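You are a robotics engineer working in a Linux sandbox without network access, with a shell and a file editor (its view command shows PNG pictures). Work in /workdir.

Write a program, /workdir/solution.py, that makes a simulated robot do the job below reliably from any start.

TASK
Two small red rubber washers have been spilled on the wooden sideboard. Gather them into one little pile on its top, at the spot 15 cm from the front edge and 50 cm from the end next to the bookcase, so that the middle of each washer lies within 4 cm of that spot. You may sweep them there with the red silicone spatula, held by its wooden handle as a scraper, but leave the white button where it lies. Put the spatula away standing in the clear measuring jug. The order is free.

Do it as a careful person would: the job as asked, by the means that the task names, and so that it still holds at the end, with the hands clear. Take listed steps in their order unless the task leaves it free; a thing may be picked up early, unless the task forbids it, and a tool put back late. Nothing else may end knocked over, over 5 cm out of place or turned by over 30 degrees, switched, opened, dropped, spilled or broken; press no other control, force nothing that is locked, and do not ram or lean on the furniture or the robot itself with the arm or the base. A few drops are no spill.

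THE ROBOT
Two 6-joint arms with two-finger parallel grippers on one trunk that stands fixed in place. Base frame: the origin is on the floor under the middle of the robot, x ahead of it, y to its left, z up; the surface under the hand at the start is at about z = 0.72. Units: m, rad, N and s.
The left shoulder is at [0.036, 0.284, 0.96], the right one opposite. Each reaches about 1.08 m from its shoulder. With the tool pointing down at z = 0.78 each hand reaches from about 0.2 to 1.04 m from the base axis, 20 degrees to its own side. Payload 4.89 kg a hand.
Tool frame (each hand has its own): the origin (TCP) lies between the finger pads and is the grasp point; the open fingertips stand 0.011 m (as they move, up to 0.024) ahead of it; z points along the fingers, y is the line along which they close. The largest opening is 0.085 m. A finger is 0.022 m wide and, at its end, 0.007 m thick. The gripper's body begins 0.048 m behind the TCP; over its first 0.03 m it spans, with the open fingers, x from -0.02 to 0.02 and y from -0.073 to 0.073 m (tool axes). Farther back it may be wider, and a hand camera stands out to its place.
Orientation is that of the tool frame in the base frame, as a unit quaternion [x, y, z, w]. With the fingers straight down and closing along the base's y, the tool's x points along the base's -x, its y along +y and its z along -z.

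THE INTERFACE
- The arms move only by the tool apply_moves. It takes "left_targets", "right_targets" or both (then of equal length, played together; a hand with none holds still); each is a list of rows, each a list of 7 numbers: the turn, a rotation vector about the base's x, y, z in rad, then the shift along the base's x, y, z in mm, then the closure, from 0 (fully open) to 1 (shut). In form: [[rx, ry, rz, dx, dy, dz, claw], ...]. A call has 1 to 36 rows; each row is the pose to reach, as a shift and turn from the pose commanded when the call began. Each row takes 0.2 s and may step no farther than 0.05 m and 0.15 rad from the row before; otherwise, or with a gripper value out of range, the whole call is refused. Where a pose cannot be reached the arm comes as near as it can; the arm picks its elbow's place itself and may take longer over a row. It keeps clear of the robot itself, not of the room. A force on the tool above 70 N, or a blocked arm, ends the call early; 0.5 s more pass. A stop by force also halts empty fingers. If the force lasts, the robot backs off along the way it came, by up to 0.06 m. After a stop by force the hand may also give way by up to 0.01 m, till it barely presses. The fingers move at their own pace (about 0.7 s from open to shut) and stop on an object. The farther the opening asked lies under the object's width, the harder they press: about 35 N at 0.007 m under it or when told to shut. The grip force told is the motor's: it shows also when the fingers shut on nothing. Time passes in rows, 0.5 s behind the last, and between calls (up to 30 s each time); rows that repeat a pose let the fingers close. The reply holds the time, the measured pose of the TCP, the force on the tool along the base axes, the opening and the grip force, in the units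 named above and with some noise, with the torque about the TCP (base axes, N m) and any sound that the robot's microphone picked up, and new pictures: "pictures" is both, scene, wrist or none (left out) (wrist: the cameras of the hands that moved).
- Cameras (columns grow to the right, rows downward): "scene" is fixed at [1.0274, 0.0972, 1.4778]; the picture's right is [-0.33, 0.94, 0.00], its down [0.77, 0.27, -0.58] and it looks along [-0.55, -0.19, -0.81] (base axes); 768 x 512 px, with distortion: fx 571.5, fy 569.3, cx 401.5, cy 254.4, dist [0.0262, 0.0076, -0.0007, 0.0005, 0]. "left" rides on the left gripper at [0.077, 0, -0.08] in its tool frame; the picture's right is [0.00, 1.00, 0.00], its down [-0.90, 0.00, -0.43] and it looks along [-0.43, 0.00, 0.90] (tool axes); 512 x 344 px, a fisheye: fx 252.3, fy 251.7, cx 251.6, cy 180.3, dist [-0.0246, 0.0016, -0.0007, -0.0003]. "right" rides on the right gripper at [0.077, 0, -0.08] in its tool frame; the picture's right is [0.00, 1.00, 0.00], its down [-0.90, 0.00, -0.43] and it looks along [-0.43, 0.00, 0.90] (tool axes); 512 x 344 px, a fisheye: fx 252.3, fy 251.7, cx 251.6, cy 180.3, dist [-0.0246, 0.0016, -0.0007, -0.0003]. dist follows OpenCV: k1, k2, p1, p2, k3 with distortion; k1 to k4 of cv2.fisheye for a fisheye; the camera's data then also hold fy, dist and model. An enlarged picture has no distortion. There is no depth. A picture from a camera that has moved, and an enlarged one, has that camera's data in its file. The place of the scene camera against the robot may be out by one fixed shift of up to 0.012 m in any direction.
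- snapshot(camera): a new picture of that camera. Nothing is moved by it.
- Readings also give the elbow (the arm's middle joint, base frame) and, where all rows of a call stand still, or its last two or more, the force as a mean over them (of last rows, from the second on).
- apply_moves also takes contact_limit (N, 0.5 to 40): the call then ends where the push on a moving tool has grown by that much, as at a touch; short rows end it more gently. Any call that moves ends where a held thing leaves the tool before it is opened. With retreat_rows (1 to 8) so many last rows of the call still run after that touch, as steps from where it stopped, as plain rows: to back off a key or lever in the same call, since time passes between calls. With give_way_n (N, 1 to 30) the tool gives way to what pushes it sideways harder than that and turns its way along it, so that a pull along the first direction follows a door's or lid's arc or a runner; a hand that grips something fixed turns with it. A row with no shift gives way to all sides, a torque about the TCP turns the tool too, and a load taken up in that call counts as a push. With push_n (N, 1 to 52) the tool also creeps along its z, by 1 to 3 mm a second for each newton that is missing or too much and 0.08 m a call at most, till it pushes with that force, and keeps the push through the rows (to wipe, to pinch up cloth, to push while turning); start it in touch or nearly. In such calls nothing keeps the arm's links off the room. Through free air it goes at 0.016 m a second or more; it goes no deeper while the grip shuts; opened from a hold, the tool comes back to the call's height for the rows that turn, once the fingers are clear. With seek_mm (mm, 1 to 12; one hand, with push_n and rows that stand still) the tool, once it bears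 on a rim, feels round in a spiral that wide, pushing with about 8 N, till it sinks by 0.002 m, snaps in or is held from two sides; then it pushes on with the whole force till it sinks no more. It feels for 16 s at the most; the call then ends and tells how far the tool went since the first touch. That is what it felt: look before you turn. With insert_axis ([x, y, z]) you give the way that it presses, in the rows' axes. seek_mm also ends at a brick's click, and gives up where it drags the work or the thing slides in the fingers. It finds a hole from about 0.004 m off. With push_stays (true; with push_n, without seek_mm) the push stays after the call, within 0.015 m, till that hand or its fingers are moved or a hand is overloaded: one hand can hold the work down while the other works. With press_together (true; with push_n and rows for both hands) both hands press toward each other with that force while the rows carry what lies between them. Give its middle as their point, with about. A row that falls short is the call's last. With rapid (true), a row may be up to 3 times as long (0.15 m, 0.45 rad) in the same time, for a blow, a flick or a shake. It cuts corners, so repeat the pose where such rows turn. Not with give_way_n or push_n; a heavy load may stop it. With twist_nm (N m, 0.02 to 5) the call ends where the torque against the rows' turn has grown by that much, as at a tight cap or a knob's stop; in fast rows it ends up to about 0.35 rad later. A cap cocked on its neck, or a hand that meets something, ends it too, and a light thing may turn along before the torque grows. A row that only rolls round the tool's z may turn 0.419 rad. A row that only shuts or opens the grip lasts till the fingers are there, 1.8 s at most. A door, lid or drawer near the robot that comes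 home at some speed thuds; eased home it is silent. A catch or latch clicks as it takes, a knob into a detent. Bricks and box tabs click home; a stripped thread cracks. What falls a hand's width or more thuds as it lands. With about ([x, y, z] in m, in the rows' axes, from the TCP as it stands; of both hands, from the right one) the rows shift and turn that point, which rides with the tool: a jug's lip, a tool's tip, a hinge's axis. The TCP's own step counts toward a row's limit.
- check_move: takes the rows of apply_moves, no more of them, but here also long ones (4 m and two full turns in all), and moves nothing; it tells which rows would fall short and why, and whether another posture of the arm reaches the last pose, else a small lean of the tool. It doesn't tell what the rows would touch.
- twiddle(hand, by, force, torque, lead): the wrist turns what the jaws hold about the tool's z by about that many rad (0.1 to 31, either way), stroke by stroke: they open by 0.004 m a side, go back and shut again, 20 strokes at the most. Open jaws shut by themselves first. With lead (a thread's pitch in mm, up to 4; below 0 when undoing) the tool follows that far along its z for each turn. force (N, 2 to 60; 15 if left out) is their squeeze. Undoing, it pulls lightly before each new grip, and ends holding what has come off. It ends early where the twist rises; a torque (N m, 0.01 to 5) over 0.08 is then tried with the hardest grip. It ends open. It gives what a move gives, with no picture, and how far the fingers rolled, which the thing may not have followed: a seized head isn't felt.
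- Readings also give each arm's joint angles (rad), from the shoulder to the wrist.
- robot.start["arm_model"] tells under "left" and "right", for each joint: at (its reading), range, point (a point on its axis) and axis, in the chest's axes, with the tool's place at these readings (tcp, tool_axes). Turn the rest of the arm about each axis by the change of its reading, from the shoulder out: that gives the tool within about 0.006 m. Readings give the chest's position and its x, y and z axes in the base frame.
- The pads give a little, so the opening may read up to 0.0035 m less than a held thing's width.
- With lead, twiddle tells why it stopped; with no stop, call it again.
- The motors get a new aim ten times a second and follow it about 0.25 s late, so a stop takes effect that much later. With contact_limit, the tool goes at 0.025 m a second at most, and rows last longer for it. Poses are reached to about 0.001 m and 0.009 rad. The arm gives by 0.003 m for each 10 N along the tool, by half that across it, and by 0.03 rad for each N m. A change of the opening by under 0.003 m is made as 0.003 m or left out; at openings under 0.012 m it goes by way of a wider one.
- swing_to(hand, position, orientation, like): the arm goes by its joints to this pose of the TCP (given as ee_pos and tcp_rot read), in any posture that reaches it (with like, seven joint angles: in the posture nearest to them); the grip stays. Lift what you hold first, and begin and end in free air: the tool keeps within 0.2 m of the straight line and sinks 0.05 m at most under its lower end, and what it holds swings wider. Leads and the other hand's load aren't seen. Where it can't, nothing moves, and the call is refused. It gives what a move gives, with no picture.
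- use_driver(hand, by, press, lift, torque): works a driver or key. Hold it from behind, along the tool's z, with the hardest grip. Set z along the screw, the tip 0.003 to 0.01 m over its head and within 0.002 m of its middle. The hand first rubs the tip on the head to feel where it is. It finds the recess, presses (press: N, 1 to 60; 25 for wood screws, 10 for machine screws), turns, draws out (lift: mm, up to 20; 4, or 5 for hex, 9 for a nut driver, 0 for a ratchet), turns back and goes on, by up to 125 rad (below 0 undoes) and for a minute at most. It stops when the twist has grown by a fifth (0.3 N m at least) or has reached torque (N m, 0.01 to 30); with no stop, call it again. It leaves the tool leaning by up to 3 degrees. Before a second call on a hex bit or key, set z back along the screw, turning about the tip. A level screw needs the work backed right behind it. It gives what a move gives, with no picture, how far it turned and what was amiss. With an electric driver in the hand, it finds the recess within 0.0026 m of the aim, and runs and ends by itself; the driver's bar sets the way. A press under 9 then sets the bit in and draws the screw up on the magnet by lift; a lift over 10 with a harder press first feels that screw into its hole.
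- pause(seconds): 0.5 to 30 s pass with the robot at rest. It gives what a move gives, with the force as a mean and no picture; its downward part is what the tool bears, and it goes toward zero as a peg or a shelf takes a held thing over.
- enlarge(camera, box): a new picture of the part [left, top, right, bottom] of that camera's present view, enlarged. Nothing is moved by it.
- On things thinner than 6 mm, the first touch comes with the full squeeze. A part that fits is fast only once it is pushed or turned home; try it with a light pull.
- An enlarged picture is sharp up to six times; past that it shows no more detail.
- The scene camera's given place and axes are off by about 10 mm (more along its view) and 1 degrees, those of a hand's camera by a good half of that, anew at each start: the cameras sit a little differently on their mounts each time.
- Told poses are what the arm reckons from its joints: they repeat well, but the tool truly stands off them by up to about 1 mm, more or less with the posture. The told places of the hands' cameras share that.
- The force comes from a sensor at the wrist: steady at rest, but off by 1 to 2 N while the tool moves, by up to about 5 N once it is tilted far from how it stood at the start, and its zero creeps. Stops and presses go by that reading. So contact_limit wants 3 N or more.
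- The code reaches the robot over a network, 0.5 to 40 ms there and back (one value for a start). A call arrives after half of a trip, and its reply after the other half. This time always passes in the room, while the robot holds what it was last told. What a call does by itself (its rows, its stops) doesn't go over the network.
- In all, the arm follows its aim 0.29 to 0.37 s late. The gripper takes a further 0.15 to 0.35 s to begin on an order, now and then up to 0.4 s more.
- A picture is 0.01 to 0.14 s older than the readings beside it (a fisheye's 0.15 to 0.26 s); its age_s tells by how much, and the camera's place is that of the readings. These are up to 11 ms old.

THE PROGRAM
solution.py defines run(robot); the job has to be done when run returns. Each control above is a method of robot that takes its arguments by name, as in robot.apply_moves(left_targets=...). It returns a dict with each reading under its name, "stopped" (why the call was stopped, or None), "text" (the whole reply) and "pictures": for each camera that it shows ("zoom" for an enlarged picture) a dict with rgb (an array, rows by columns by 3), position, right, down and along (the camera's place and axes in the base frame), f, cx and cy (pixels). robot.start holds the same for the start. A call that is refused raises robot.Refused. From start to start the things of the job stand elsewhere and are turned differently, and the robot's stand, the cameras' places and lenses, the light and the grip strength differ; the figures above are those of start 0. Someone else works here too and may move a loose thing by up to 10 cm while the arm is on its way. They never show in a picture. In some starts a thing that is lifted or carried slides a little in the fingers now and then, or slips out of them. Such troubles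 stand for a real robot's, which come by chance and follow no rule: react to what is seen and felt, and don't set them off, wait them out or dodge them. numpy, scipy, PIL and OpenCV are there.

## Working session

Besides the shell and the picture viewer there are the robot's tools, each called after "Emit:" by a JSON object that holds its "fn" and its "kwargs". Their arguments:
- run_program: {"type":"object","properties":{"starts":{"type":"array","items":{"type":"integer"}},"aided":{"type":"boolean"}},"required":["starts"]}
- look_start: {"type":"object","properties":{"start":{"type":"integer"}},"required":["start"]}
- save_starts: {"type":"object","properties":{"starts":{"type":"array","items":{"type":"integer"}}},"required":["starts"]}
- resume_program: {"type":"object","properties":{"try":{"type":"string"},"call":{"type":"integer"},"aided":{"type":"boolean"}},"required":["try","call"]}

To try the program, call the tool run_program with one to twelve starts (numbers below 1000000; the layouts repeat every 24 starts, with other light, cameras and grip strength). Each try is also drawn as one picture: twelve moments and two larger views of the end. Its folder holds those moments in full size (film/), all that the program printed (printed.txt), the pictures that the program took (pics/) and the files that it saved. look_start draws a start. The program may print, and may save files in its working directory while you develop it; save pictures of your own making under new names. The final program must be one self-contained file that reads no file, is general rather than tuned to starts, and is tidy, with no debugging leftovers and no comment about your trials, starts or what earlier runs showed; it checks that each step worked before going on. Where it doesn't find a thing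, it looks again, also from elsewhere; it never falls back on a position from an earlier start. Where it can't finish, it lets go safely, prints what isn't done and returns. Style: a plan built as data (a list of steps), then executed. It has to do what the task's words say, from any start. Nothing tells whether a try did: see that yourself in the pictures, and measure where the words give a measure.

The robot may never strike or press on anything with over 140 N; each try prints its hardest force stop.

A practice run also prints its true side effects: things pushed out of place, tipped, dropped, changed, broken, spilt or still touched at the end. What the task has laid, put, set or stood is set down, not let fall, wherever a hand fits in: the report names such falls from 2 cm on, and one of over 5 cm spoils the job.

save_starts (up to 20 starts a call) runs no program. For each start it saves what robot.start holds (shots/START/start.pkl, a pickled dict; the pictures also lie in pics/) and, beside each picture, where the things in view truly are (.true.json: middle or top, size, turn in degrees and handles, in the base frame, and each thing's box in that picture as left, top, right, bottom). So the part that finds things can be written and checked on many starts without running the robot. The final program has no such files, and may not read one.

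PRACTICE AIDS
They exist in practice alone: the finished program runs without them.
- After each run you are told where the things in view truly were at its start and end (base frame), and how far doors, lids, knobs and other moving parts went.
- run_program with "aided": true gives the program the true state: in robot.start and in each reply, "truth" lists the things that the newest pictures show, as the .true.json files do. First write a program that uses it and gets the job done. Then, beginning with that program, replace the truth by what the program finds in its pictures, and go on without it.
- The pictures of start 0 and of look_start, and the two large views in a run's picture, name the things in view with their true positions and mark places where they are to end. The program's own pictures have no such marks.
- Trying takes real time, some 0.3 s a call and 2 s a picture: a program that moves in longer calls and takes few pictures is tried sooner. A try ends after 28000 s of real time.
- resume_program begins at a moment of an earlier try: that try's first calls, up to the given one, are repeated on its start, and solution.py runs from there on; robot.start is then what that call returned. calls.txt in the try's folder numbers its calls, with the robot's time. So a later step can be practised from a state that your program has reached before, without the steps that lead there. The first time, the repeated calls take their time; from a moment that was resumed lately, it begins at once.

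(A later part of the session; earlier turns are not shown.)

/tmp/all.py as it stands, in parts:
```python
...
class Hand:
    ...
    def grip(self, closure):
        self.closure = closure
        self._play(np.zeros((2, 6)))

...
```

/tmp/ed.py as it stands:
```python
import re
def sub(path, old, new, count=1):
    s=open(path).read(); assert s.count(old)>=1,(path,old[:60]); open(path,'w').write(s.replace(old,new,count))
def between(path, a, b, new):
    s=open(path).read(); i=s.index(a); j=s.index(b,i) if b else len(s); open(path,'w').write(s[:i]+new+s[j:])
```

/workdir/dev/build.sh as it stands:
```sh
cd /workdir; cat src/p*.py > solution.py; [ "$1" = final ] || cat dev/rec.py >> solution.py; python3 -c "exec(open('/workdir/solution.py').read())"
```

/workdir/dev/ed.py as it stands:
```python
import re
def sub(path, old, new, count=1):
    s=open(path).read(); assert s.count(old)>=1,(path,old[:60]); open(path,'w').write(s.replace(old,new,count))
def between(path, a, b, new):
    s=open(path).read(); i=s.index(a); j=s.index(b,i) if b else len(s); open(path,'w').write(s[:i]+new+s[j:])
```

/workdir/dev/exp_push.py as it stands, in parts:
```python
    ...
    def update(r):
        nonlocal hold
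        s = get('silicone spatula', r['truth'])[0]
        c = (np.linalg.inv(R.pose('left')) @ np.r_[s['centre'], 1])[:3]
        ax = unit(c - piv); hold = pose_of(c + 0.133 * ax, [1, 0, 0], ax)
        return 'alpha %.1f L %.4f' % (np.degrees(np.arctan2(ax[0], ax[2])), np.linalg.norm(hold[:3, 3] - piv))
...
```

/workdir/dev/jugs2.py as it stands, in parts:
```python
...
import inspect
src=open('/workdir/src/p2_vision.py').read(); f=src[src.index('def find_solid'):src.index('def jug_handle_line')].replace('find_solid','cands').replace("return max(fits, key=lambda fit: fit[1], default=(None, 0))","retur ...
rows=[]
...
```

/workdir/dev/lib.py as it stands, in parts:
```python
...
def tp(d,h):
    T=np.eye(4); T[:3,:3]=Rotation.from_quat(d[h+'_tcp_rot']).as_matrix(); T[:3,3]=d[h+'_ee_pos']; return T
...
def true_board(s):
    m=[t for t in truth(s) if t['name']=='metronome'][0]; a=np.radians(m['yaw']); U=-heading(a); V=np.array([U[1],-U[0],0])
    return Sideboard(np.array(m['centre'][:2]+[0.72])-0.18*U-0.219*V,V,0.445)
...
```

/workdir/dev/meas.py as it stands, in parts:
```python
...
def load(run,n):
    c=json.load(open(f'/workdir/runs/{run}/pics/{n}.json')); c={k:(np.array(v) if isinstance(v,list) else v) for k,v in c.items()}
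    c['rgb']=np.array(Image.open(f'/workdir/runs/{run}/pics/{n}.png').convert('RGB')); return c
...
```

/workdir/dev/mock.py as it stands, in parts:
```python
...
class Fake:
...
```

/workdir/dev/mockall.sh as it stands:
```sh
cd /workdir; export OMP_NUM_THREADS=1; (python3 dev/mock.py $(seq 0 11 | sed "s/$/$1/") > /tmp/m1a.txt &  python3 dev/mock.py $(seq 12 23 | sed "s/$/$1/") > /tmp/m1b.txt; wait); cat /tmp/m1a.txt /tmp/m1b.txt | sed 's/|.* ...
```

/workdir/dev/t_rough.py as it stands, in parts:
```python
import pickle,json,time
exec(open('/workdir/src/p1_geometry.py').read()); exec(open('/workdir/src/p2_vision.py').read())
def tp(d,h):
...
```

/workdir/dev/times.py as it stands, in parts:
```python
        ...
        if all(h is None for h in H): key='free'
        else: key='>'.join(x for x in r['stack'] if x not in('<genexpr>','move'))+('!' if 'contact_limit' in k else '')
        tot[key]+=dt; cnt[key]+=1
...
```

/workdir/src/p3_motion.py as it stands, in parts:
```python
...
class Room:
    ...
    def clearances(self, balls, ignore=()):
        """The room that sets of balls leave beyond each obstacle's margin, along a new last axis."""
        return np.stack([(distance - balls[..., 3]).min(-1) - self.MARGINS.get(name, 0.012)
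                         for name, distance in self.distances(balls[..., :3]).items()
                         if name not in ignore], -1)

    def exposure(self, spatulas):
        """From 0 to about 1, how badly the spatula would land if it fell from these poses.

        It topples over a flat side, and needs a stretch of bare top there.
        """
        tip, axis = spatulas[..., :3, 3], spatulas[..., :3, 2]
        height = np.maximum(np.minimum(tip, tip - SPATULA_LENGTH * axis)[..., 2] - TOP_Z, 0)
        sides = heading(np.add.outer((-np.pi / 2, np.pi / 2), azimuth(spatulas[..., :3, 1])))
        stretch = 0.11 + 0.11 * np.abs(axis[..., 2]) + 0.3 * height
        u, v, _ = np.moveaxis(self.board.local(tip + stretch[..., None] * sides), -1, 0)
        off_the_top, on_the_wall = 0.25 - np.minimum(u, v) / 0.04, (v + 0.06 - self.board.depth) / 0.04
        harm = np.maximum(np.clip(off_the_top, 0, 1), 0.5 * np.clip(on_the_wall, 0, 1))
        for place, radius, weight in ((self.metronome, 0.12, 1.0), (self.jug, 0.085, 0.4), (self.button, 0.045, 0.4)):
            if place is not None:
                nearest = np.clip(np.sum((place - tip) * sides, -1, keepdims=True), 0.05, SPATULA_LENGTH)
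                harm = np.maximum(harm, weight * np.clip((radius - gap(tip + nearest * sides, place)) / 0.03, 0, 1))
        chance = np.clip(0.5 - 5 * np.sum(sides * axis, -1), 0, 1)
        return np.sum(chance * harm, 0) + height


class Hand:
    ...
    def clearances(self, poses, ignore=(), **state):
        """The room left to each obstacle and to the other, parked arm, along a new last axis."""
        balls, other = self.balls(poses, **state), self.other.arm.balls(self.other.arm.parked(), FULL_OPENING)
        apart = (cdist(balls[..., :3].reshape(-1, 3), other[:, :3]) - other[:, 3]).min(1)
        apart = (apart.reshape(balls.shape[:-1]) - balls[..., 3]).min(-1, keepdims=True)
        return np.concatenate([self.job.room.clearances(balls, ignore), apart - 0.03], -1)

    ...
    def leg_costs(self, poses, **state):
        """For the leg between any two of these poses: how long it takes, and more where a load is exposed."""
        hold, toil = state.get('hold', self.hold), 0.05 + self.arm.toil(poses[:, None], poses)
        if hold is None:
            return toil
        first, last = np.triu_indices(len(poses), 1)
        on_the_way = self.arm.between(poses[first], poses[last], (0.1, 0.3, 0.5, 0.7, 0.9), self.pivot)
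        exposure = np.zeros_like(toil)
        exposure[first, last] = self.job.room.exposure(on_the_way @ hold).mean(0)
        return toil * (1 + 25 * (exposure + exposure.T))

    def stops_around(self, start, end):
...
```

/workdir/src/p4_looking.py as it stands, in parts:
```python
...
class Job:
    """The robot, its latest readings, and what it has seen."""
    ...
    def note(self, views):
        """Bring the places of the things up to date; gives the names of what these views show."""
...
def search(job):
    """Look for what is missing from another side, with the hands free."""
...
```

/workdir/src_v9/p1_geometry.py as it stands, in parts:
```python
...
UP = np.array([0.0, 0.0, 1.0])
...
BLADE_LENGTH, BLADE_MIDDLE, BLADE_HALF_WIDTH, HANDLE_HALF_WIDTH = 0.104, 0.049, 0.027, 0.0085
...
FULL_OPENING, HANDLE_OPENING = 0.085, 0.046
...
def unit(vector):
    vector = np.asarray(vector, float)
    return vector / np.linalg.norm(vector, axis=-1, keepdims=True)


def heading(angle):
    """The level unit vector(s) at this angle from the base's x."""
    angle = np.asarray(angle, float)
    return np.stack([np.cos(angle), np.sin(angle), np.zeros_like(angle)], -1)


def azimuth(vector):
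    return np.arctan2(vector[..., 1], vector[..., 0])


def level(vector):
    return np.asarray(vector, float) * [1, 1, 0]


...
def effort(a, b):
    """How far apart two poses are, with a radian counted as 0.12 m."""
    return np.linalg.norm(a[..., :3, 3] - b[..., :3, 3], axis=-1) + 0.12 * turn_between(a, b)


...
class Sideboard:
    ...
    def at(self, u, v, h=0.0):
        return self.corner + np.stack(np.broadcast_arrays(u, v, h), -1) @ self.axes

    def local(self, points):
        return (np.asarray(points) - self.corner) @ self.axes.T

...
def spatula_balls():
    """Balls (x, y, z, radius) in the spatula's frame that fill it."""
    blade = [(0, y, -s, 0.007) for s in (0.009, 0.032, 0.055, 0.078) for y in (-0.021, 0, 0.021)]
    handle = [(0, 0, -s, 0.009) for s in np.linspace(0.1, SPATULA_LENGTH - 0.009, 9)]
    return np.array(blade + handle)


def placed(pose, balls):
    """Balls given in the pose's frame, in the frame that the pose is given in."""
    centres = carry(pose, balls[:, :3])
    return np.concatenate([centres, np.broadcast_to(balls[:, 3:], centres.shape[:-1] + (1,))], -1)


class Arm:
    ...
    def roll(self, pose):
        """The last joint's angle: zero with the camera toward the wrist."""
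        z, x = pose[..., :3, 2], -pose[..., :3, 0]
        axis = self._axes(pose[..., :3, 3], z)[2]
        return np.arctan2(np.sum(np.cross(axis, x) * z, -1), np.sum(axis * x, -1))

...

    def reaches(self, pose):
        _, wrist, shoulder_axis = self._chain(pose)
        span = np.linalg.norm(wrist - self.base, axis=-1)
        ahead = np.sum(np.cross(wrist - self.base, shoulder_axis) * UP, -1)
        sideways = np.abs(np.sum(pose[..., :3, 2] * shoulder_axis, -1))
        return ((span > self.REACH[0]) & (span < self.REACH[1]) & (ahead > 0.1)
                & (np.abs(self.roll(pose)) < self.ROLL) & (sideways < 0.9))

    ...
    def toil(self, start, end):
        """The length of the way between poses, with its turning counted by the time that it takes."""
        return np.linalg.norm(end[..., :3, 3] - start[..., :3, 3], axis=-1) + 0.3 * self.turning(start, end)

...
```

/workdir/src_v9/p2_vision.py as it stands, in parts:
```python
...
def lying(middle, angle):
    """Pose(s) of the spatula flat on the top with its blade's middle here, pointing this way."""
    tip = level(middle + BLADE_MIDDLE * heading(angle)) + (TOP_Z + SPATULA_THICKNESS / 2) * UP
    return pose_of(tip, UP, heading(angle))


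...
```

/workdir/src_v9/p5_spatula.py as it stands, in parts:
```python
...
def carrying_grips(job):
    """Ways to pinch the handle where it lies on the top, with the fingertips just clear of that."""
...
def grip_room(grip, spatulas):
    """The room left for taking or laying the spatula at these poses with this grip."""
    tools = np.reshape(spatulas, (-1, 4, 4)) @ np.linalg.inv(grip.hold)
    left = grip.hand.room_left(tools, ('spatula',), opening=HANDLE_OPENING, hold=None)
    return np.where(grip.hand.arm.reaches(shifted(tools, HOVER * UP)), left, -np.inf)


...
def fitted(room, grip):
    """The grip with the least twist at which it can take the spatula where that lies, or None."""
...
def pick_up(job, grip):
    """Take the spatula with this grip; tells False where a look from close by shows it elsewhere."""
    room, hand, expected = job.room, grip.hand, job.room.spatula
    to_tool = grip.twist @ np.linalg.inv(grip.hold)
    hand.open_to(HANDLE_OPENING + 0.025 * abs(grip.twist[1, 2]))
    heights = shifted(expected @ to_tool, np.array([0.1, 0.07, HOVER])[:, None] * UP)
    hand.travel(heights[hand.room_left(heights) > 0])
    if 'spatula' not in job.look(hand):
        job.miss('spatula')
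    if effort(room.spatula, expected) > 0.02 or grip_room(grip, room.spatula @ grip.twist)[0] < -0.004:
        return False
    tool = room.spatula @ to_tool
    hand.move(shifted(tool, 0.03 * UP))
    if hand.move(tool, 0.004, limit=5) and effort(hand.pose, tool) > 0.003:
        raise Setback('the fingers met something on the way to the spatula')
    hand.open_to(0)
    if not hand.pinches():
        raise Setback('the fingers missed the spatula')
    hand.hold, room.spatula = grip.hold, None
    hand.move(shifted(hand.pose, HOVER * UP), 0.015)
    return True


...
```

```bash
cd /workdir && sed -n 1,125p src/p2_vision.py
```

```text
# ---------------------------------------------------------------------------- pictures

# Weights on the logarithms of red, green and blue; none but LIGHT depends on the brightness.
RED = np.array([1.0, -2.0, 1.0])
GREY = np.array([-1.0, 0.0, 1.0])
GREEN = np.array([-1.0, 1.0, 0.0])
LIGHT = np.full(3, 1 / 3)
WHITE = 0.5 * GREY + 0.5 * LIGHT


def mean_seen(values, axis=None, least=1):
    """The mean of the values that were seen, with at least so many counted."""
    return np.nansum(values, axis) / np.maximum(np.isfinite(values).sum(axis), least)


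def smooth(image, kernel):
    """The image averaged under a kernel; NaN where less than half of that was seen."""
    kernel = (kernel / kernel.sum()).astype(np.float32)
    seen = cv2.filter2D(np.isfinite(image).astype(np.float32), -1, kernel)
    total = cv2.filter2D(np.nan_to_num(image).astype(np.float32), -1, kernel)
    return np.where(seen > 0.5, total / np.maximum(seen, 0.5), np.nan)


def ring(inner, outer, cell):
    """A kernel that covers the cells between two radii."""
    span = np.arange(-int(outer / cell), int(outer / cell) + 1) * cell
    radius = np.hypot(span[:, None], span)
    return ((radius >= inner) & (radius <= outer)).astype(np.float32)


def peaks(image, floor, apart, most):
    """Indices of the highest local maxima above the floor."""
    image = np.nan_to_num(image, nan=-np.inf)
    found = np.argwhere((image == ndimage.maximum_filter(image, apart)) & (image > floor))
    return [tuple(index) for index in sorted(found, key=lambda i: -image[tuple(i)])[:most]]


def climb(score, start, steps, halvings):
    """Pattern search for the parameters with the highest score; gives them and that score."""
    moves = np.array(sorted(itertools.product((-1, 0, 1), repeat=len(steps)), key=np.count_nonzero))
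    best = np.asarray(start, float)
    for halving in range(halvings + 1):
        for _ in range(8):
            trials = best + moves * np.multiply(steps, 0.5 ** halving)
            scores = score(trials)
            best = trials[np.argmax(scores)]
            if np.argmax(scores) == 0:
                break
    return best, scores.max()


class View:
    """One picture in logarithmic colour, with the robot's own body blanked out."""

    def __init__(self, camera, picture, errors, body):
        self.camera, self.picture, self.errors = camera, picture, errors
        self.fisheye = picture.get('model') == 'fisheye'
        rgb = cv2.GaussianBlur(picture['rgb'].astype(np.float32), (0, 0), 0.6)
        self.colour = np.log(rgb + 5)
        self.colour[self._blanked(body)] = np.nan

    def _blanked(self, body):
        mask = np.zeros(self.colour.shape[:2], np.uint8)
        sight = body[:, :3] - self.position
        distance = np.linalg.norm(sight, axis=1)
        ahead = (sight @ self.picture['along'] > 0.01) & (distance > body[:, 3] + 0.02)
        circle = heading(np.linspace(0, 2 * np.pi, 14, endpoint=False))
        for ball, direction in zip(body[ahead], unit(sight[ahead])):
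            rim = carry(pose_of(ball[:3], self.picture['right'], direction), 1.2 * ball[3] * circle)
            pixels = self.project(rim)
            pixels = pixels[np.isfinite(pixels[:, 0])].astype(np.int32)
            if len(pixels) > 2:
                cv2.fillConvexPoly(mask, cv2.convexHull(pixels), 1)
        if self.fisheye:
            rows, columns = np.indices(mask.shape)
            off_centre = np.hypot(columns - self.picture['cx'], rows - self.picture['cy'])
            mask[off_centre > 0.99 * self.picture['f']] = 1
        return mask > 0

    def frame(self, error=None):
        """The camera's place and axes, corrected by its mounting error (a turn and a shift)."""
        error = self.errors[self.camera] if error is None else error
        axes = np.column_stack([self.picture[name] for name in ('right', 'down', 'along')])
        return (self.picture['position'] + axes @ error[3:],
                axes @ Rotation.from_rotvec(error[:3]).as_matrix())

    @property
    def position(self):
        return self.frame()[0]

    def project(self, points, error=None):
        position, axes = self.frame(error)
        x, y, z = np.moveaxis((points - position) @ axes, -1, 0)
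        k = self.picture['dist']
        if self.fisheye:
            radius = np.hypot(x, y) + 1e-12
            angle = np.arctan2(radius, z)
            scale = np.where(angle < 1.5, angle * np.polyval([*k[::-1], 1], angle ** 2) / radius, np.nan)
            a, b = x * scale, y * scale
        else:
            z = np.where(z > 0.4 * np.hypot(x, y), z, np.nan)
            x, y = x / z, y / z
            square = x * x + y * y
            scale = np.polyval([k[4], k[1], k[0], 1], square)
            a = x * scale + 2 * k[2] * x * y + k[3] * (square + 2 * x * x)
            b = y * scale + 2 * k[3] * x * y + k[2] * (square + 2 * y * y)
        return np.stack([self.picture['cx'] + self.picture['f'] * a,
                         self.picture['cy'] + self.picture['fy'] * b], -1)

    def colour_at(self, pixels):
        """The colour at these pixels; NaN where it is blanked or outside the picture."""
        flat = np.nan_to_num(pixels, nan=-9).astype(np.float32).reshape(-1, pixels.shape[-2], 2)
        colour = cv2.remap(self.colour, flat, None, cv2.INTER_LINEAR, borderValue=(np.nan,) * 3)
        return colour.reshape(pixels.shape[:-1] + (3,))

    def sample(self, points):
        return self.colour_at(self.project(points))

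    def grain(self, point):
        """About how much of the top one pixel covers at this point."""
        sight = self.position - point
        return np.linalg.norm(sight) ** 1.5 / np.sqrt(max(sight[2], 0.02)) / self.picture['f']

    def contrast(self, outline, weights, width):
        """Inside minus outside at each point of closed outline(s), within so many pixels of it."""
```

```bash
cd /workdir && sed -n 225,365p src/p2_vision.py
```

```text
    image = view.sample(cells) @ weights
    response = smooth(image, ring(0.005, 0.011, cell)) - smooth(image, ring(0.014, 0.019, cell))
    circle = heading(np.linspace(0, 2 * np.pi, 24, endpoint=False))
    found = []
    for index in peaks(response, 0.15, 9, 12):
        def score(shifts, centre=cells[index]):
            middles = centre + np.pad(shifts, ((0, 0), (0, 1)))
            rims = middles[:, None] + WASHER_RADIUS * circle
            return mean_seen(np.clip(view.contrast(rims, weights, 2.0), 0, 0.8), -1, 20)

        place = cells[index] + np.append(climb(score, (0, 0), (0.001, 0.001), 3)[0], 0)
        inner, outer = (view.sample(place + radius * circle) @ weights for radius in (0.0085, 0.017))
        if (np.isfinite(inner).all() and np.isfinite(outer).mean() > 0.7
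                and board.inset(place) > -border and view.grain(place) < 0.005):
            clearness = np.percentile(inner, 15) - np.nanpercentile(outer, 75)
            if clearness > 0.15:
                found.append((clearness, place))
    return [place for _, place in sorted(found, key=lambda item: -item[0])]


def find_blade(view, board, border=0.0):
    """The middle of the blade where it lies on the top, or None."""
    cell = 0.002
    cells = top_cells(board, cell, SPATULA_THICKNESS / 2, border + 0.03)
    red = (view.sample(cells) - wood_colour(view, board)) @ RED
    solid = cv2.morphologyEx((red > 0.35).astype(np.uint8), cv2.MORPH_OPEN,
                             ring(0, 0.016, cell).astype(np.uint8))
    labels, count = ndimage.label(solid)
    blobs = [labels == label for label in range(1, count + 1)]
    blobs = [blob for blob in blobs
             if 0.002 < blob.sum() * cell ** 2 < 0.009 and np.median(red[blob]) > 0.55]
    return cells[max(blobs, key=lambda blob: red[blob].mean())].mean(0) if blobs else None


def spatula_outline():
    """The outline in the spatula's frame, and for each of its points whether it is the blade's."""
    corners = np.array([(0, 0), (0.014, 0.0013), (0.0245, 0.0045), (0.027, 0.009), (0.027, 0.077),
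                        (0.013, 0.102), (0.0075, 0.105), (0.009, 0.258), (0.005, 0.265), (0, 0.266)])
    run = np.append(0, np.cumsum(np.linalg.norm(np.diff(corners, axis=0), axis=1)))
    stations = np.arange(0.002, run[-1], 0.004)
    y, s = (np.interp(stations, run, column) for column in corners.T)
    y, s = np.append(y, -y[::-1]), np.append(s, s[::-1])
    return np.column_stack([0 * y, y, -s]), s < BLADE_LENGTH


def spatula_match(views, poses, width, handle=True):
    """How well the spatula's outline at these poses fits the pictures, from 0 to 1."""
    outline, blade = spatula_outline()
    weights = np.where(blade[:, None], RED / 0.7, (LIGHT - 0.3 * RED) / 0.4)
    used = blade | handle
    fits = np.stack([np.clip(view.contrast(carry(poses, outline), weights, width), -0.2, 1)[..., used]
                     for view in views])
    return mean_seen(fits, (0, -1), 0.7 * used.sum())


def lying(middle, angle):
    """Pose(s) of the spatula flat on the top with its blade's middle here, pointing this way."""
    tip = level(middle + BLADE_MIDDLE * heading(angle)) + (TOP_Z + SPATULA_THICKNESS / 2) * UP
    return pose_of(tip, UP, heading(angle))


def find_spatula(views, board, last=None):
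    """The spatula's pose where it lies on the top, or None; its last pose is tried too."""
    middles = [find_blade(view, board) for view in views]
    if last is not None:
        middles.append(last[:3, 3] - BLADE_MIDDLE * last[:3, 2])
    found = []
    for middle in middles:
        if middle is None or any(gap(middle, seen) < 0.01 for _, _, seen in found):
            continue
        angles = np.radians(np.arange(0, 360, 2.0))
        best = np.append(middle[:2], angles[np.argmax(spatula_match(views, lying(middle, angles), 6))])
        for width, step in ((5, 0.004), (2, 0.001)):
            best, match = climb(lambda trials: spatula_match(views, lying(trials, trials[:, 2]), width),
                                best, (step, step, 8 * step), 2)
        found.append((match, lying(best, best[2]), middle))
    match, pose, _ = max(found, key=lambda item: item[0], default=(0, None, None))
    return pose if match > 0.35 else None


def hold_of(angle, length, aside=0.0):
    """Pose(s) of the spatula in the tool frame, pinched so far from its tip and swung by this angle."""
    angle, length, aside = np.broadcast_arrays(angle, length, aside)
    axis = np.stack([np.sin(angle), aside / length, np.cos(angle)], -1)
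    face = np.stack([np.cos(angle), 0 * angle, -np.sin(angle)], -1)
    return pose_of(PAD_MIDDLE + length[..., None] * axis, face, axis)


def held_length(hold):
    return np.linalg.norm(hold[:3, 3] - PAD_MIDDLE)


def find_hold(view, tool, length):
    """The held spatula's pose in the tool frame, from the blade's outline, or None.

    The picture tells little about the length, which is kept unless another one fits clearly better.
    """
    def score(trials, width=2):
        match = spatula_match([view], tool @ hold_of(*trials.T), width, handle=False)
        return match - 8 * np.abs(trials[:, 1] - length)

    starts = np.column_stack(grid(np.radians(np.arange(-45, 90, 1.5)), length, np.arange(-2, 3) * 0.005))
    start = starts[np.argmax(score(starts, 6))]
    best, match = climb(score, start, (0.01, 0.008, 0.002), 4)
    if abs(best[1] - length) < 0.007:
        best = climb(score, start, (0.01, 0, 0.002), 4)[0]
    return hold_of(*best) if match > 0.25 else None


def silhouette(view, corners):
    """Points all round the outline that a convex body with these corners shows to the camera."""
    facing = pose_of(view.position, view.picture['right'], corners.mean(0) - view.position)
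    seen = carry(np.linalg.inv(facing), corners)
    hull = cv2.convexHull((seen[:, :2] / seen[:, 2:]).astype(np.float32), returnPoints=False).ravel()
    loop = corners[np.append(hull, hull[0])]
    run = np.append(0, np.cumsum(np.linalg.norm(np.diff(loop, axis=0), axis=1)))
    stations = np.linspace(0, run[-1], 90, endpoint=False)
    return np.column_stack([np.interp(stations, run, column) for column in loop.T])


Solid = namedtuple('Solid', 'corners weights core light')
Solid.__doc__ = """A convex thing: its corners round its foot's middle, the colour in which it stands out
(scaled to about 1), (height, radius) of some discs inside it, and how much lighter than the wood it may be."""


def jug_corners(height):
    """Points round the jug's foot, and round its wall at this height."""
    circle = heading(np.linspace(0, 2 * np.pi, 36, endpoint=False))
    radius = np.interp(height, (0, JUG_HEIGHT), (JUG_FOOT_RADIUS, JUG_RIM_RADIUS))
    return np.vstack([JUG_FOOT_RADIUS * circle, radius * circle + height * UP])


def jug_solid():
    """The part with the water in it, which shows better than the clear wall above it."""
    return Solid(jug_corners(JUG_WATER), GREY / 0.25, ((0.02, 0.04), (0.05, 0.04), (0.10, 0.04)), (-0.05, 0.42))


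def metronome_solid(board):
    square = np.array([(1, 1, 0), (1, -1, 0), (-1, -1, 0), (-1, 1, 0)]) @ board.axes
    corners = np.vstack([METRONOME_HALF_FOOT * square, METRONOME_HALF_TOP * square + METRONOME_HEIGHT * UP])
    return Solid(corners, -LIGHT / 0.5, ((0.01, 0.045), (0.07, 0.035), (0.14, 0.02)), (-np.inf, 0))
```

```bash
cd /workdir && cat > /tmp/sp.py <<'EOF'
exec(open('/workdir/dev/lib.py').read())
np.set_printoptions(legacy='1.25',suppress=True,linewidth=200)
log=pickle.load(open('/workdir/runs/035_start162/log.pkl','rb')); T=true_board(162); last=None
print('true mid',(1000*T.local([.882,.003,.727])).round(),(T.axes@heading(np.radians(-121))).round(2),'jug',(1000*T.local([1.062,.242,.72])).round())
for i,(n,k,r) in enumerate(log):
    st=r.get('state')
    if not st or st['spatula'] is None: continue
    S=st['spatula']; s='mid %s %s jug %s'%((1000*T.local(S[:3,3]-.133*S[:3,2])[:2]).round(),(T.axes@S[:3,2]).round(2)[:2],(1000*T.local(st['jug'])[:2]).round())
    if s!=last and i<62: print(i,s,r['stack'][:3],list(k)[0])
    last=s
EOF
OMP_NUM_THREADS=1 python3 /tmp/sp.py; ls runs/035_start162/pics/*png | sed 's/.*\///' | tr '\n' ' ' | cut -c1-700
```

```text
true mid [676. 170.   7.] [-0.97  0.24  0.  ] jug [972. 128.   0.]
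16 mid [701. 216.] [-0.98 -0.22] jug [971. 127.] ['take_spatula', 'pick_up', 'open_to'] left_targets
20 mid [705. 218.] [-0.98 -0.22] jug [972. 128.] ['take_spatula', 'pick_up', 'open_to'] right_targets
25 mid [704. 215.] [-0.98 -0.22] jug [973. 127.] ['take_spatula', 'pick_up', 'move'] right_targets
35 mid [676. 168.] [-0.97  0.23] jug [973. 127.] ['take_spatula', 'pick_up', 'travel'] left_targets
38 mid [677. 167.] [-0.97  0.25] jug [972. 128.] ['take_spatula', 'pick_up', 'travel'] left_targets
42 mid [679. 166.] [-0.98  0.21] jug [973. 127.] ['take_spatula', 'pick_up', 'travel'] right_targets
46 mid [676. 168.] [-0.97  0.25] jug [972. 127.] ['take_spatula', 'pick_up', 'travel'] left_targets
50 mid [680. 165.] [-0.97  0.24] jug [973. 127.] ['take_spatula', 'pick_up', 'travel'] right_targets
54 mid [676. 168.] [-0.97  0.25] jug [973. 127.] ['take_spatula', 'pick_up', 'travel'] left_targets
58 mid [679. 166.] [-0.98  0.21] jug [973. 127.] ['take_spatula', 'pick_up', 'travel'] right_targets
000_left.png 000_right.png 000_scene.png 004_scene.png 005_left.png 006_right.png 009_left.png 011_left.png 014_left.png 016_left.png 019_left.png 023_left.png 024_scene.png 030_right.png 031_scene.png 042_left.png 043_scene.png 046_left.png 047_scene.png 052_right.png 053_scene.png 058_left.png 059_scene.png 063_right.png 064_scene.png 068_left.png 069_scene.png 073_right.png 074_scene.png 078_left.png 079_scene.png 083_right.png 084_scene.png 088_left.png 089_scene.png 093_right.png 094_scene.png 098_left.png 099_scene.png 103_right.png 104_scene.png 108_left.png 109_scene.png 113_right.png 114_scene.png 117_left.png 118_scene.png 121_right.png 122_scene.png 
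```

```bash
cd /workdir && cat > /tmp/s166.py <<'EOF'
exec(open('/workdir/dev/lib.py').read())
np.set_printoptions(legacy='1.25',suppress=True,linewidth=200)
log=pickle.load(open('/workdir/runs/035_start166/log.pkl','rb')); T=true_board(166); d={}
for i,(n,k,r) in enumerate(log[:69]):
    if i in (67,68):
        A=tp(d,'left'); H=r['state']['holds'][0]; print(i,r['stopped'],d['clock'],r['clock'],r.get('sound'))
        for j,row in enumerate(np.array(k['left_targets'])):
            P=np.eye(4); P[:3,:3]=Rotation.from_rotvec(row[:3]).as_matrix()@A[:3,:3]; P[:3,3]=A[:3,3]+row[3:6]/1000; S=P@H
            if i==68 or j%4==0: print('  ',j+1,(1000*T.local(S[:3,3])).round(),'handle dir',(-T.axes@S[:3,2]).round(2),'x',(T.axes@S[:3,0]).round(2))
    d.update(r)
print({k:v for k,v in log[68][2].items() if k in('left_force','sounds','sound')}, list(log[68][2]))
EOF
OMP_NUM_THREADS=1 python3 /tmp/s166.py; cat dev/slips.py | head -30
```

```text
67 None 126.4 136.4 None
   1 [491. 148.  23.] handle dir [0.09 0.07 0.99] x [-0.82 -0.57  0.11]
   5 [491. 193.  23.] handle dir [0.09 0.07 0.99] x [-0.82 -0.57  0.11]
   9 [491. 227.  27.] handle dir [ 0.05 -0.07  1.  ] x [-0.46 -0.89 -0.04]
   13 [491. 261.  30.] handle dir [ 0.   -0.2   0.98] x [ 0.   -0.98 -0.2 ]
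   17 [481. 229.  30.] handle dir [ 0.05 -0.15  0.99] x [ 0.36 -0.92 -0.16]
   21 [469. 186.  30.] handle dir [ 0.11 -0.09  0.99] x [ 0.74 -0.65 -0.14]
   25 [456. 143.  30.] handle dir [ 0.17 -0.03  0.99] x [ 0.96 -0.23 -0.17]
   29 [432. 116.  30.] handle dir [ 0.19 -0.    0.98] x [ 0.98 -0.02 -0.19]
   33 [360.  98.  28.] handle dir [ 0.17 -0.01  0.98] x [ 0.98 -0.09 -0.17]
68 stopped in row 10 (left hand): the held thing left the tool; the commanded pose is now the measured one 136.4 138.9 None
   1 [289.  79.  27.] handle dir [ 0.16 -0.01  0.99] x [ 0.98 -0.15 -0.16]
   2 [271.  74.  26.] handle dir [ 0.15 -0.02  0.99] x [ 0.97 -0.17 -0.15]
   3 [253.  70.  26.] handle dir [ 0.15 -0.02  0.99] x [ 0.97 -0.18 -0.15]
   4 [235.  65.  26.] handle dir [ 0.14 -0.02  0.99] x [ 0.97 -0.2  -0.14]
   5 [217.  61.  25.] handle dir [ 0.14 -0.02  0.99] x [ 0.97 -0.21 -0.14]
   6 [199.  56.  25.] handle dir [ 0.13 -0.02  0.99] x [ 0.96 -0.23 -0.14]
   7 [181.  51.  25.] handle dir [ 0.13 -0.02  0.99] x [ 0.96 -0.24 -0.13]
   8 [163.  47.  24.] handle dir [ 0.13 -0.03  0.99] x [ 0.96 -0.25 -0.13]
   9 [145.  42.  24.] handle dir [ 0.12 -0.03  0.99] x [ 0.96 -0.27 -0.12]
   10 [127.  37.  23.] handle dir [ 0.12 -0.03  0.99] x [ 0.95 -0.28 -0.12]
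   11 [110.  33.  23.] handle dir [ 0.11 -0.03  0.99] x [ 0.95 -0.3  -0.12]
   12 [92. 28. 23.] handle dir [ 0.11 -0.03  0.99] x [ 0.94 -0.31 -0.11]
   13 [74. 23. 22.] handle dir [ 0.1  -0.03  0.99] x [ 0.94 -0.33 -0.11]
   14 [56. 19. 22.] handle dir [ 0.1  -0.04  0.99] x [ 0.93 -0.34 -0.1 ]
   15 [56. 19. 22.] handle dir [ 0.1  -0.04  0.99] x [ 0.93 -0.34 -0.1 ]
   16 [48. 34. 22.] handle dir [ 0.1  -0.04  0.99] x [ 0.93 -0.34 -0.1 ]
   17 [40. 49. 22.] handle dir [ 0.1  -0.04  0.99] x [ 0.93 -0.34 -0.1 ]
   18 [33. 65. 22.] handle dir [ 0.1  -0.04  0.99] x [ 0.93 -0.34 -0.1 ]
   19 [25. 80. 22.] handle dir [ 0.1  -0.04  0.99] x [ 0.93 -0.34 -0.1 ]
   20 [17. 95. 22.] handle dir [ 0.1  -0.04  0.99] x [ 0.93 -0.34 -0.1 ]
   21 [ 10. 111.  22.] handle dir [ 0.1  -0.04  0.99] x [ 0.93 -0.34 -0.1 ]
   22 [  2. 126.  22.] handle dir [ 0.1  -0.04  0.99] x [ 0.93 -0.34 -0.1 ]
   23 [  2. 126.  22.] handle dir [ 0.1  -0.04  0.99] x [ 0.93 -0.34 -0.1 ]
   24 [  2. 126.  22.] handle dir [ 0.1  -0.04  0.99] x [ 0.93 -0.34 -0.1 ]
{'left_force': [0.4, 1.3, 1.3]} ['stopped', 'clock', 'left_ee_pos', 'left_tcp_rot', 'left_force', 'left_wrist_torque', 'left_grip_width', 'left_grip_force', 'left_joint angles', 'left_elbow', 'right_ee_pos', 'right_tcp_rot', 'right_force', 'right_wrist_torque', 'right_grip_width', 'right_grip_force', 'right_joint angles', 'right_elbow', "left joints allow a turn about the tool's z of", 'chest position', 'chest axes', 'heard', 'stopped in row 10 (left hand)', 'pictures', 'state', 'stack']
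"""slips.py RUNS: pose at each slip and where the spatula ended"""
exec(open('/workdir/dev/lib.py').read())
np.set_printoptions(legacy='1.25',suppress=True,linewidth=200)
for run in sys.argv[1:]:
    log=pickle.load(open(f'/workdir/runs/{run}/log.pkl','rb')); T=true_board(int(run.split('start')[1])); d={}; hold=0; ev=[]
    for i,(n,k,r) in enumerate(log):
        prev=dict(d); d.update(r)
        if n!='apply_moves': continue
        h='left' if 'left_targets' in k else 'right'; H=r['state']['holds'][HANDS.index(h)]
        if H is None: continue
        hold+=d['clock']-prev['clock']
        if d[h+'_grip_width']<.01:
            S=tp(d,h)@H; nxt=next((t for _,_,q in log[i+1:] for t in q.get('truth') or [] if t['name']=='silicone spatula'),None)
            ev.append('  %d %s t%.0f held%.0f tip%s axis%s -> %s yaw %s'%(i,'>'.join(x[:9] for x in r['stack'] if x!='move'),d['clock'],hold,(1000*T.local(S[:3,3])).round().astype(int),(T.axes@S[:3,2]).round(2),nxt and (1000*T.local(nxt['centre'])).round().astype(int),nxt and round((nxt['yaw']-np.degrees(azimuth(T.along))+180)%360-180)))
    print(run,'hold %.0f'%hold); print('\n'.join(ev)) if ev else None
```

```bash
cd /workdir && cat > dev/falls.py <<'EOF'
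"""falls.py: side to which the slipped scraper fell, against its lean and the hand's speed (both along the spatula's x)"""
exec(open('/workdir/dev/lib.py').read())
import glob,re,os
np.set_printoptions(legacy='1.25',suppress=True,linewidth=200); rows=[]
for p in sorted(glob.glob('/workdir/runs/0[23][0-9]_start*/log.pkl')):
    run=p.split('/')[-2]
    if int(run[:3])<29: continue
    log=pickle.load(open(p,'rb')); T=true_board(int(run.split('start')[1])); d={}
    for i,(n,k,r) in enumerate(log):
        prev=dict(d); d.update(r)
        if n!='apply_moves' or 'left_targets' not in k or 'state' not in r: continue
        H=r['state']['holds'][0]
        if H is None or d['left_grip_width']>.01 or H[2,2]<.7: continue
        S=tp(d,'left')@H
        if S[2,2]>-.85: continue
        m=re.search(r'row (\d+)',r['stopped'] or ''); R=np.array(k['left_targets']); j=int(m[1])-1 if m else len(R)-1
        a,b=max(j-3,-1),max(j-1,0); v=(R[b,3:6]-(R[a,3:6] if a>=0 else 0))/(.2*(b-a))
        if 'contact_limit' in k: v=v*min(1,25/max(np.linalg.norm(v),1e-9))
        nxt=next((q['state']['spatula'] for _,_,q in log[i+1:] if q.get('state') and q['state']['spatula'] is not None and 'spatula' not in q['state']['missing']),None)
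        x=unit(level(S[:3,0])); y=np.cross(UP,x)
        if nxt is None: side=np.nan; ang=np.nan; dist=np.nan
        else: e=nxt[:3,3]-.133*nxt[:3,2]-S[:3,3]; ang=np.degrees(np.arctan2(e@y,e@x)); dist=1000*np.linalg.norm(level(e))
        rows.append((round(np.degrees(np.arcsin(-S[:3,2]@x)),1),round(np.degrees(np.arcsin(-S[:3,2]@y))),round(v@x),round(v@y),round(1000*(S[2,3]-.72)),np.round(ang),np.round(dist),run[1:3]+'_'+run[9:]))
pickle.dump(rows,open('/tmp/falls.pkl','wb'))
print('leanx leany vx vy h ang dist')
for r in sorted(rows): print(*r,end=' | ' if sorted(rows).index(r)%2==0 else '\n')
EOF
OMP_NUM_THREADS=1 python3 dev/falls.py
```

```text
leanx leany vx vy h ang dist
-24.8 -1 24 -36 21 172.0 189.0 35_165 | -20.3 0 43 15 43 -179.0 204.0 35_157
-17.8 0 42 -15 33 178.0 197.0 32_126 | -12.0 -3 31 38 30 -169.0 171.0 33_139
-11.6 0 24 0 1 -169.0 179.0 32_131 | -11.1 0 24 0 1 -180.0 179.0 31_118
-11.0 0 24 0 1 -180.0 165.0 29_75 | -11.0 0 42 6 31 -172.0 193.0 35_164
-10.7 0 94 -2 30 -175.0 222.0 33_135 | -8.1 0 47 30 25 -178.0 162.0 32_122
-6.3 0 -18 -95 24 177.0 132.0 34_144 | -6.2 0 -22 0 0 -178.0 109.0 34_152
-6.2 0 -12 70 24 176.0 159.0 30_92 | -6.1 0 -12 0 1 -178.0 121.0 33_133
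-6.1 0 -10 0 1 178.0 125.0 33_143 | -5.8 0 71 25 21 -167.0 218.0 31_100
-3.7 0 23 0 1 179.0 166.0 32_121 | -1.9 0 99 8 24 180.0 208.0 33_139
-1.7 -1 94 13 22 -20.0 82.0 34_146 | -0.4 14 -16 -52 92 148.0 154.0 31_101
1.3 2 155 102 22 -47.0 56.0 31_101 | 3.0 8 -64 29 30 151.0 116.0 34_147
3.7 0 0 0 18 nan nan 29_71 | 3.9 -3 47 -81 25 -13.0 117.0 33_139
4.7 0 -96 24 22 -5.0 198.0 33_133 | 6.1 0 24 0 1 -0.0 114.0 35_156
6.2 0 -81 -52 19 10.0 218.0 34_155 | 6.2 0 21 0 1 -3.0 123.0 35_165
6.2 0 21 1 1 -1.0 113.0 33_133 | 6.3 0 -93 -18 29 1.0 208.0 35_159
6.4 0 -16 -3 1 -2.0 116.0 34_147 | 6.8 0 -84 51 24 nan nan 35_166
8.6 1 0 0 30 nan nan 33_140 | 8.9 0 0 0 10 1.0 159.0 31_118
9.0 0 0 0 21 1.0 165.0 31_100 | 9.3 -1 -83 -22 120 0.0 211.0 32_124
9.4 -2 -82 -22 122 -0.0 212.0 32_124 | 9.5 -2 -48 -73 29 25.0 194.0 33_143
10.8 1 -14 -31 29 12.0 183.0 33_137 | 11.0 0 -25 0 1 -3.0 171.0 29_75
11.0 0 -22 0 0 -2.0 165.0 30_77 | 11.4 0 177 21 22 nan nan 31_105
14.4 -5 -63 4 30 8.0 168.0 34_147 | 14.5 -5 -63 4 31 -2.0 128.0 33_133
15.8 -2 -80 -37 152 2.0 233.0 35_163 | 19.7 0 -87 -12 56 -2.0 175.0 35_164
```

```bash
cd /workdir && cp -r src src_v10 && cat > /tmp/e11.py <<'EOF'
exec(open('/workdir/dev/ed.py').read())
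P1,P3,P4,P5,P6,P7=['/workdir/src/'+n+'.py' for n in ('p1_geometry','p3_motion','p4_looking','p5_spatula','p6_sweep','p7_plan')]
sub(P1,"    def reaches(self, pose):","    def reaches(self, pose, slack=0.0):")
sub(P1,"(span < self.REACH[1]) & (ahead > 0.1)\n                & (np.abs(self.roll(pose)) < self.ROLL) & (sideways < 0.9))",
 "(span < self.REACH[1] + slack) & (ahead > 0.1)\n                & (np.abs(self.roll(pose)) < self.ROLL + 8 * slack) & (sideways < 0.9 + slack))")
sub(P5,"""    if effort(room.spatula, expected) > 0.02 or grip_room(grip, room.spatula @ grip.twist)[0] < -0.004:
        return False
    tool = room.spatula @ to_tool
""","""    tool = room.spatula @ to_tool
    if (effort(room.spatula, expected) > 0.02 or not hand.arm.reaches(tool, slack=0.007)
            or hand.clearances(tool, ('spatula',), opening=HANDLE_OPENING).min() < -0.004):
        return False
""")
sub(P3,"def exposure(self, spatulas):","def exposure(self, spatulas, drift=0):")
sub(P3,"        It topples over a flat side, and needs a stretch of bare top there.\n","        It topples over a flat side, that of its lean plus the hand's drift, and needs a stretch of bare top there.\n")
sub(P3,"""        chance = np.clip(0.5 - 5 * np.sum(sides * axis, -1), 0, 1)
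        return np.sum(chance * harm, 0) + height
""","""        chance = np.clip(0.5 + 5 * np.sum(sides[0] * (drift - axis), -1), 0, 1)
        return chance * harm[0] + (1 - chance) * harm[1] + height
""")
sub(P3,"""        exposure = np.zeros_like(toil)
        exposure[first, last] = self.job.room.exposure(on_the_way @ hold).mean(0)
        return toil * (1 + 25 * (exposure + exposure.T))
""","""        drift = 0.1 * (poses[last, :3, 3] - poses[first, :3, 3]) / toil[first, last, None]
        both_ways = self.job.room.exposure(on_the_way @ hold, np.array([[drift], [-drift]])).mean(1)
        exposure = np.zeros_like(toil)
        exposure[first, last], exposure[last, first] = both_ways
        return toil * (1 + 25 * exposure)
""")
EOF
python3 /tmp/e11.py && sh dev/build.sh; cat > /tmp/feas.py <<'EOF'
src=open('/workdir/dev/mock.py').read().split("if __name__=='__main__'")[0]; exec(src)
n=int(sys.argv[1]); F=Fake(n); job=Job(F); r=job.room; r.board=b=F.board; r.surveyed=True; job.note(None)
r.washers={0:b.at(.49,.15,.002),1:b.at(.515,.15,.002)}
grips=carrying_grips(job)
print('layout',n,'jug',b.local(r.jug)[:2].round(2),'rows: grip point v .38...06; cols u .25...0.85; digit = number of 8 headings without any grip (. = none, blank = not clear)')
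for v in np.arange(.38,.05,-.064):
    s=''
    for u in np.arange(.25,.86,.06):
        bad=tot=0
        for a in np.radians(np.arange(0,360,45))+azimuth(b.along):
            r.spatula=lying(b.at(u,v)+(.125-BLADE_MIDDLE)*heading(a),a)
            if r.clearances(placed(r.spatula,spatula_balls()),('spatula','sideboard',0,1,'button')).min()<-.012: continue
            tot+=1; bad+=not any(fitted(r,g) for g in grips)
        s+=' %s/%d'%(bad or '.',tot)
    print('%.2f'%v,s,flush=True)
EOF
export OMP_NUM_THREADS=1; (timeout 560 python3 /tmp/feas.py 23 > /tmp/f23.txt & timeout 560 python3 /tmp/feas.py 0 > /tmp/f0.txt; wait); cat /tmp/f23.txt /tmp/f0.txt
```

```text
layout 23 jug [0.77 0.1 ] rows: grip point v .38...06; cols u .25...0.85; digit = number of 8 headings without any grip (. = none, blank = not clear)
0.38  2/2 1/2 1/2 ./2 ./2 1/2 2/2 2/2 2/2 2/2 2/2
0.32  3/5 ./5 1/7 ./7 ./7 ./7 1/7 4/7 5/7 6/7 7/7
0.25  1/1 ./4 ./7 ./8 ./8 ./8 ./8 ./8 3/6 5/6 8/8
0.19  1/1 ./4 ./7 ./8 ./8 ./8 ./8 ./6 2/4 3/4 6/6
0.12  1/5 ./6 ./8 ./8 ./8 ./8 ./6 ./5 ./0 ./0 2/3
0.06  ./6 ./8 ./8 ./8 ./8 ./8 ./6 ./4 ./2 ./0 2/4
layout 0 jug [0.6  0.08] rows: grip point v .38...06; cols u .25...0.85; digit = number of 8 headings without any grip (. = none, blank = not clear)
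0.38  2/2 1/2 1/2 1/2 ./2 ./2 ./2 1/2 2/2 2/2 2/2
0.32  3/5 ./5 ./7 ./7 ./7 ./7 ./7 ./7 1/7 2/7 5/7
0.25  1/1 ./4 ./7 ./8 ./8 ./8 ./7 ./8 ./8 1/8 3/8
0.19  1/1 ./4 ./7 ./8 ./6 ./4 ./5 ./5 ./6 ./8 1/8
0.12  1/5 ./6 ./8 ./8 ./4 ./2 ./0 ./3 1/5 ./8 ./8
0.06  ./6 ./8 ./8 ./7 ./5 ./0 ./0 ./3 ./6 ./8 ./8
```

```bash
cd /workdir && sh dev/mockall.sh "" 130 | awk '{print}' | cut -c1-110 | awk 'NR%2{printf "%s  ||  ",$0;next}1'
```

```text
0 189s hold 108 risk 3 trav1.6 travJ0.9 cpu 10| -6b -6b jug | [13, 12]   ||  1 225s hold 145 risk 3 trav2.1 travJ0.6 cpu 8| -6b -6f -6b jug | [12, 16] 
2 247s hold 170 risk 3 trav1.4 travJ0.7 cpu 4| -6f -6b -6f -6f jug | [8, 16]   ||  3 272s hold 208 risk 2 trav1.1 swee0.5 travJ0.6 cpu 4| -6b -6f -6f -6b jug | [15, 15] 
4 228s hold 150 risk 2 trav0.6 travJ1.1 cpu 3| -6b -6f -6b jug | [19, 12]   ||  5 267s hold 203 risk 3 trav1.3 travJ0.7 cpu 4| -6b -6f -6b jug | [16, 13] 
6 188s hold 122 risk 3 trav0.7 travJ1.5 cpu 4| -6b -6b jug | [17, 12]   ||  7 186s hold 107 risk 3 trav2.2 travJ0.5 cpu 5| -6b -6b jug | [16, 13] 
8 202s hold 125 risk 2 trav1.0 travJ0.9 cpu 6| -6b -6b jug | [8, 16]   ||  9 213s hold 132 risk 3 trav1.0 travJ0.9 cpu 5| -6b -6f -6f jug | [15, 13] 
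10 186s hold 107 risk 2 trav1.0 travJ0.7 cpu 3| -6b -6b jug | [16, 8]   ||  11 173s hold 94 risk 7 swee5.1 travJ1.1 cpu 3| -6b -6f jug | [18, 16] 
12 206s hold 141 risk 2 trav0.8 cpu 3| -6b -6f -6f -6f jug | [16, 17]   ||  13 278s hold 211 risk 3 trav1.0 swee0.5 travJ1.0 cpu 5| -6b -6f -6f -6b jug | [13, 19] 
14 268s hold 200 risk 4 trav1.4 swee0.5 travJ2.4 cpu 7| -6f -6b -6f -6f jug | [17, 15]   ||  15 230s hold 160 risk 2 trav0.5 travJ1.2 cpu 4| -6b -6f -6b jug | [14, 10] 
16 197s hold 133 risk 4 trav1.2 travJ1.8 cpu 2| -6b -6b -6f jug | [16, 12]   ||  17 210s hold 146 risk 2 trav1.0 travJ0.5 cpu 3| -6b -6f -6b jug | [16, 14] 
18 254s hold 175 risk 3 trav1.0 travJ1.0 cpu 3| -6f -6b -6f -6b jug | [16, 12]   ||  19 244s hold 177 risk 2 trav0.9 travJ0.9 cpu 3| -6b -6f -6f -6b jug | [16, 15] 
20 226s hold 149 risk 2 trav0.7 travJ0.9 cpu 3| -6b -6f -6f jug | [15, 13]   ||  21 199s hold 133 risk 2 trav0.9 travJ0.6 cpu 3| -6f -6f jug | [16, 12] 
22 303s hold 224 risk 5 trav2.5 swee0.5 travJ1.7 cpu 4| -6b -6f* -6f -6f jug | [15, 15]   ||  23 228s hold 165 risk 5 trav2.5 travJ1.6 cpu 4| -6b -6f -6f -6b jug | [12, 13] 
```

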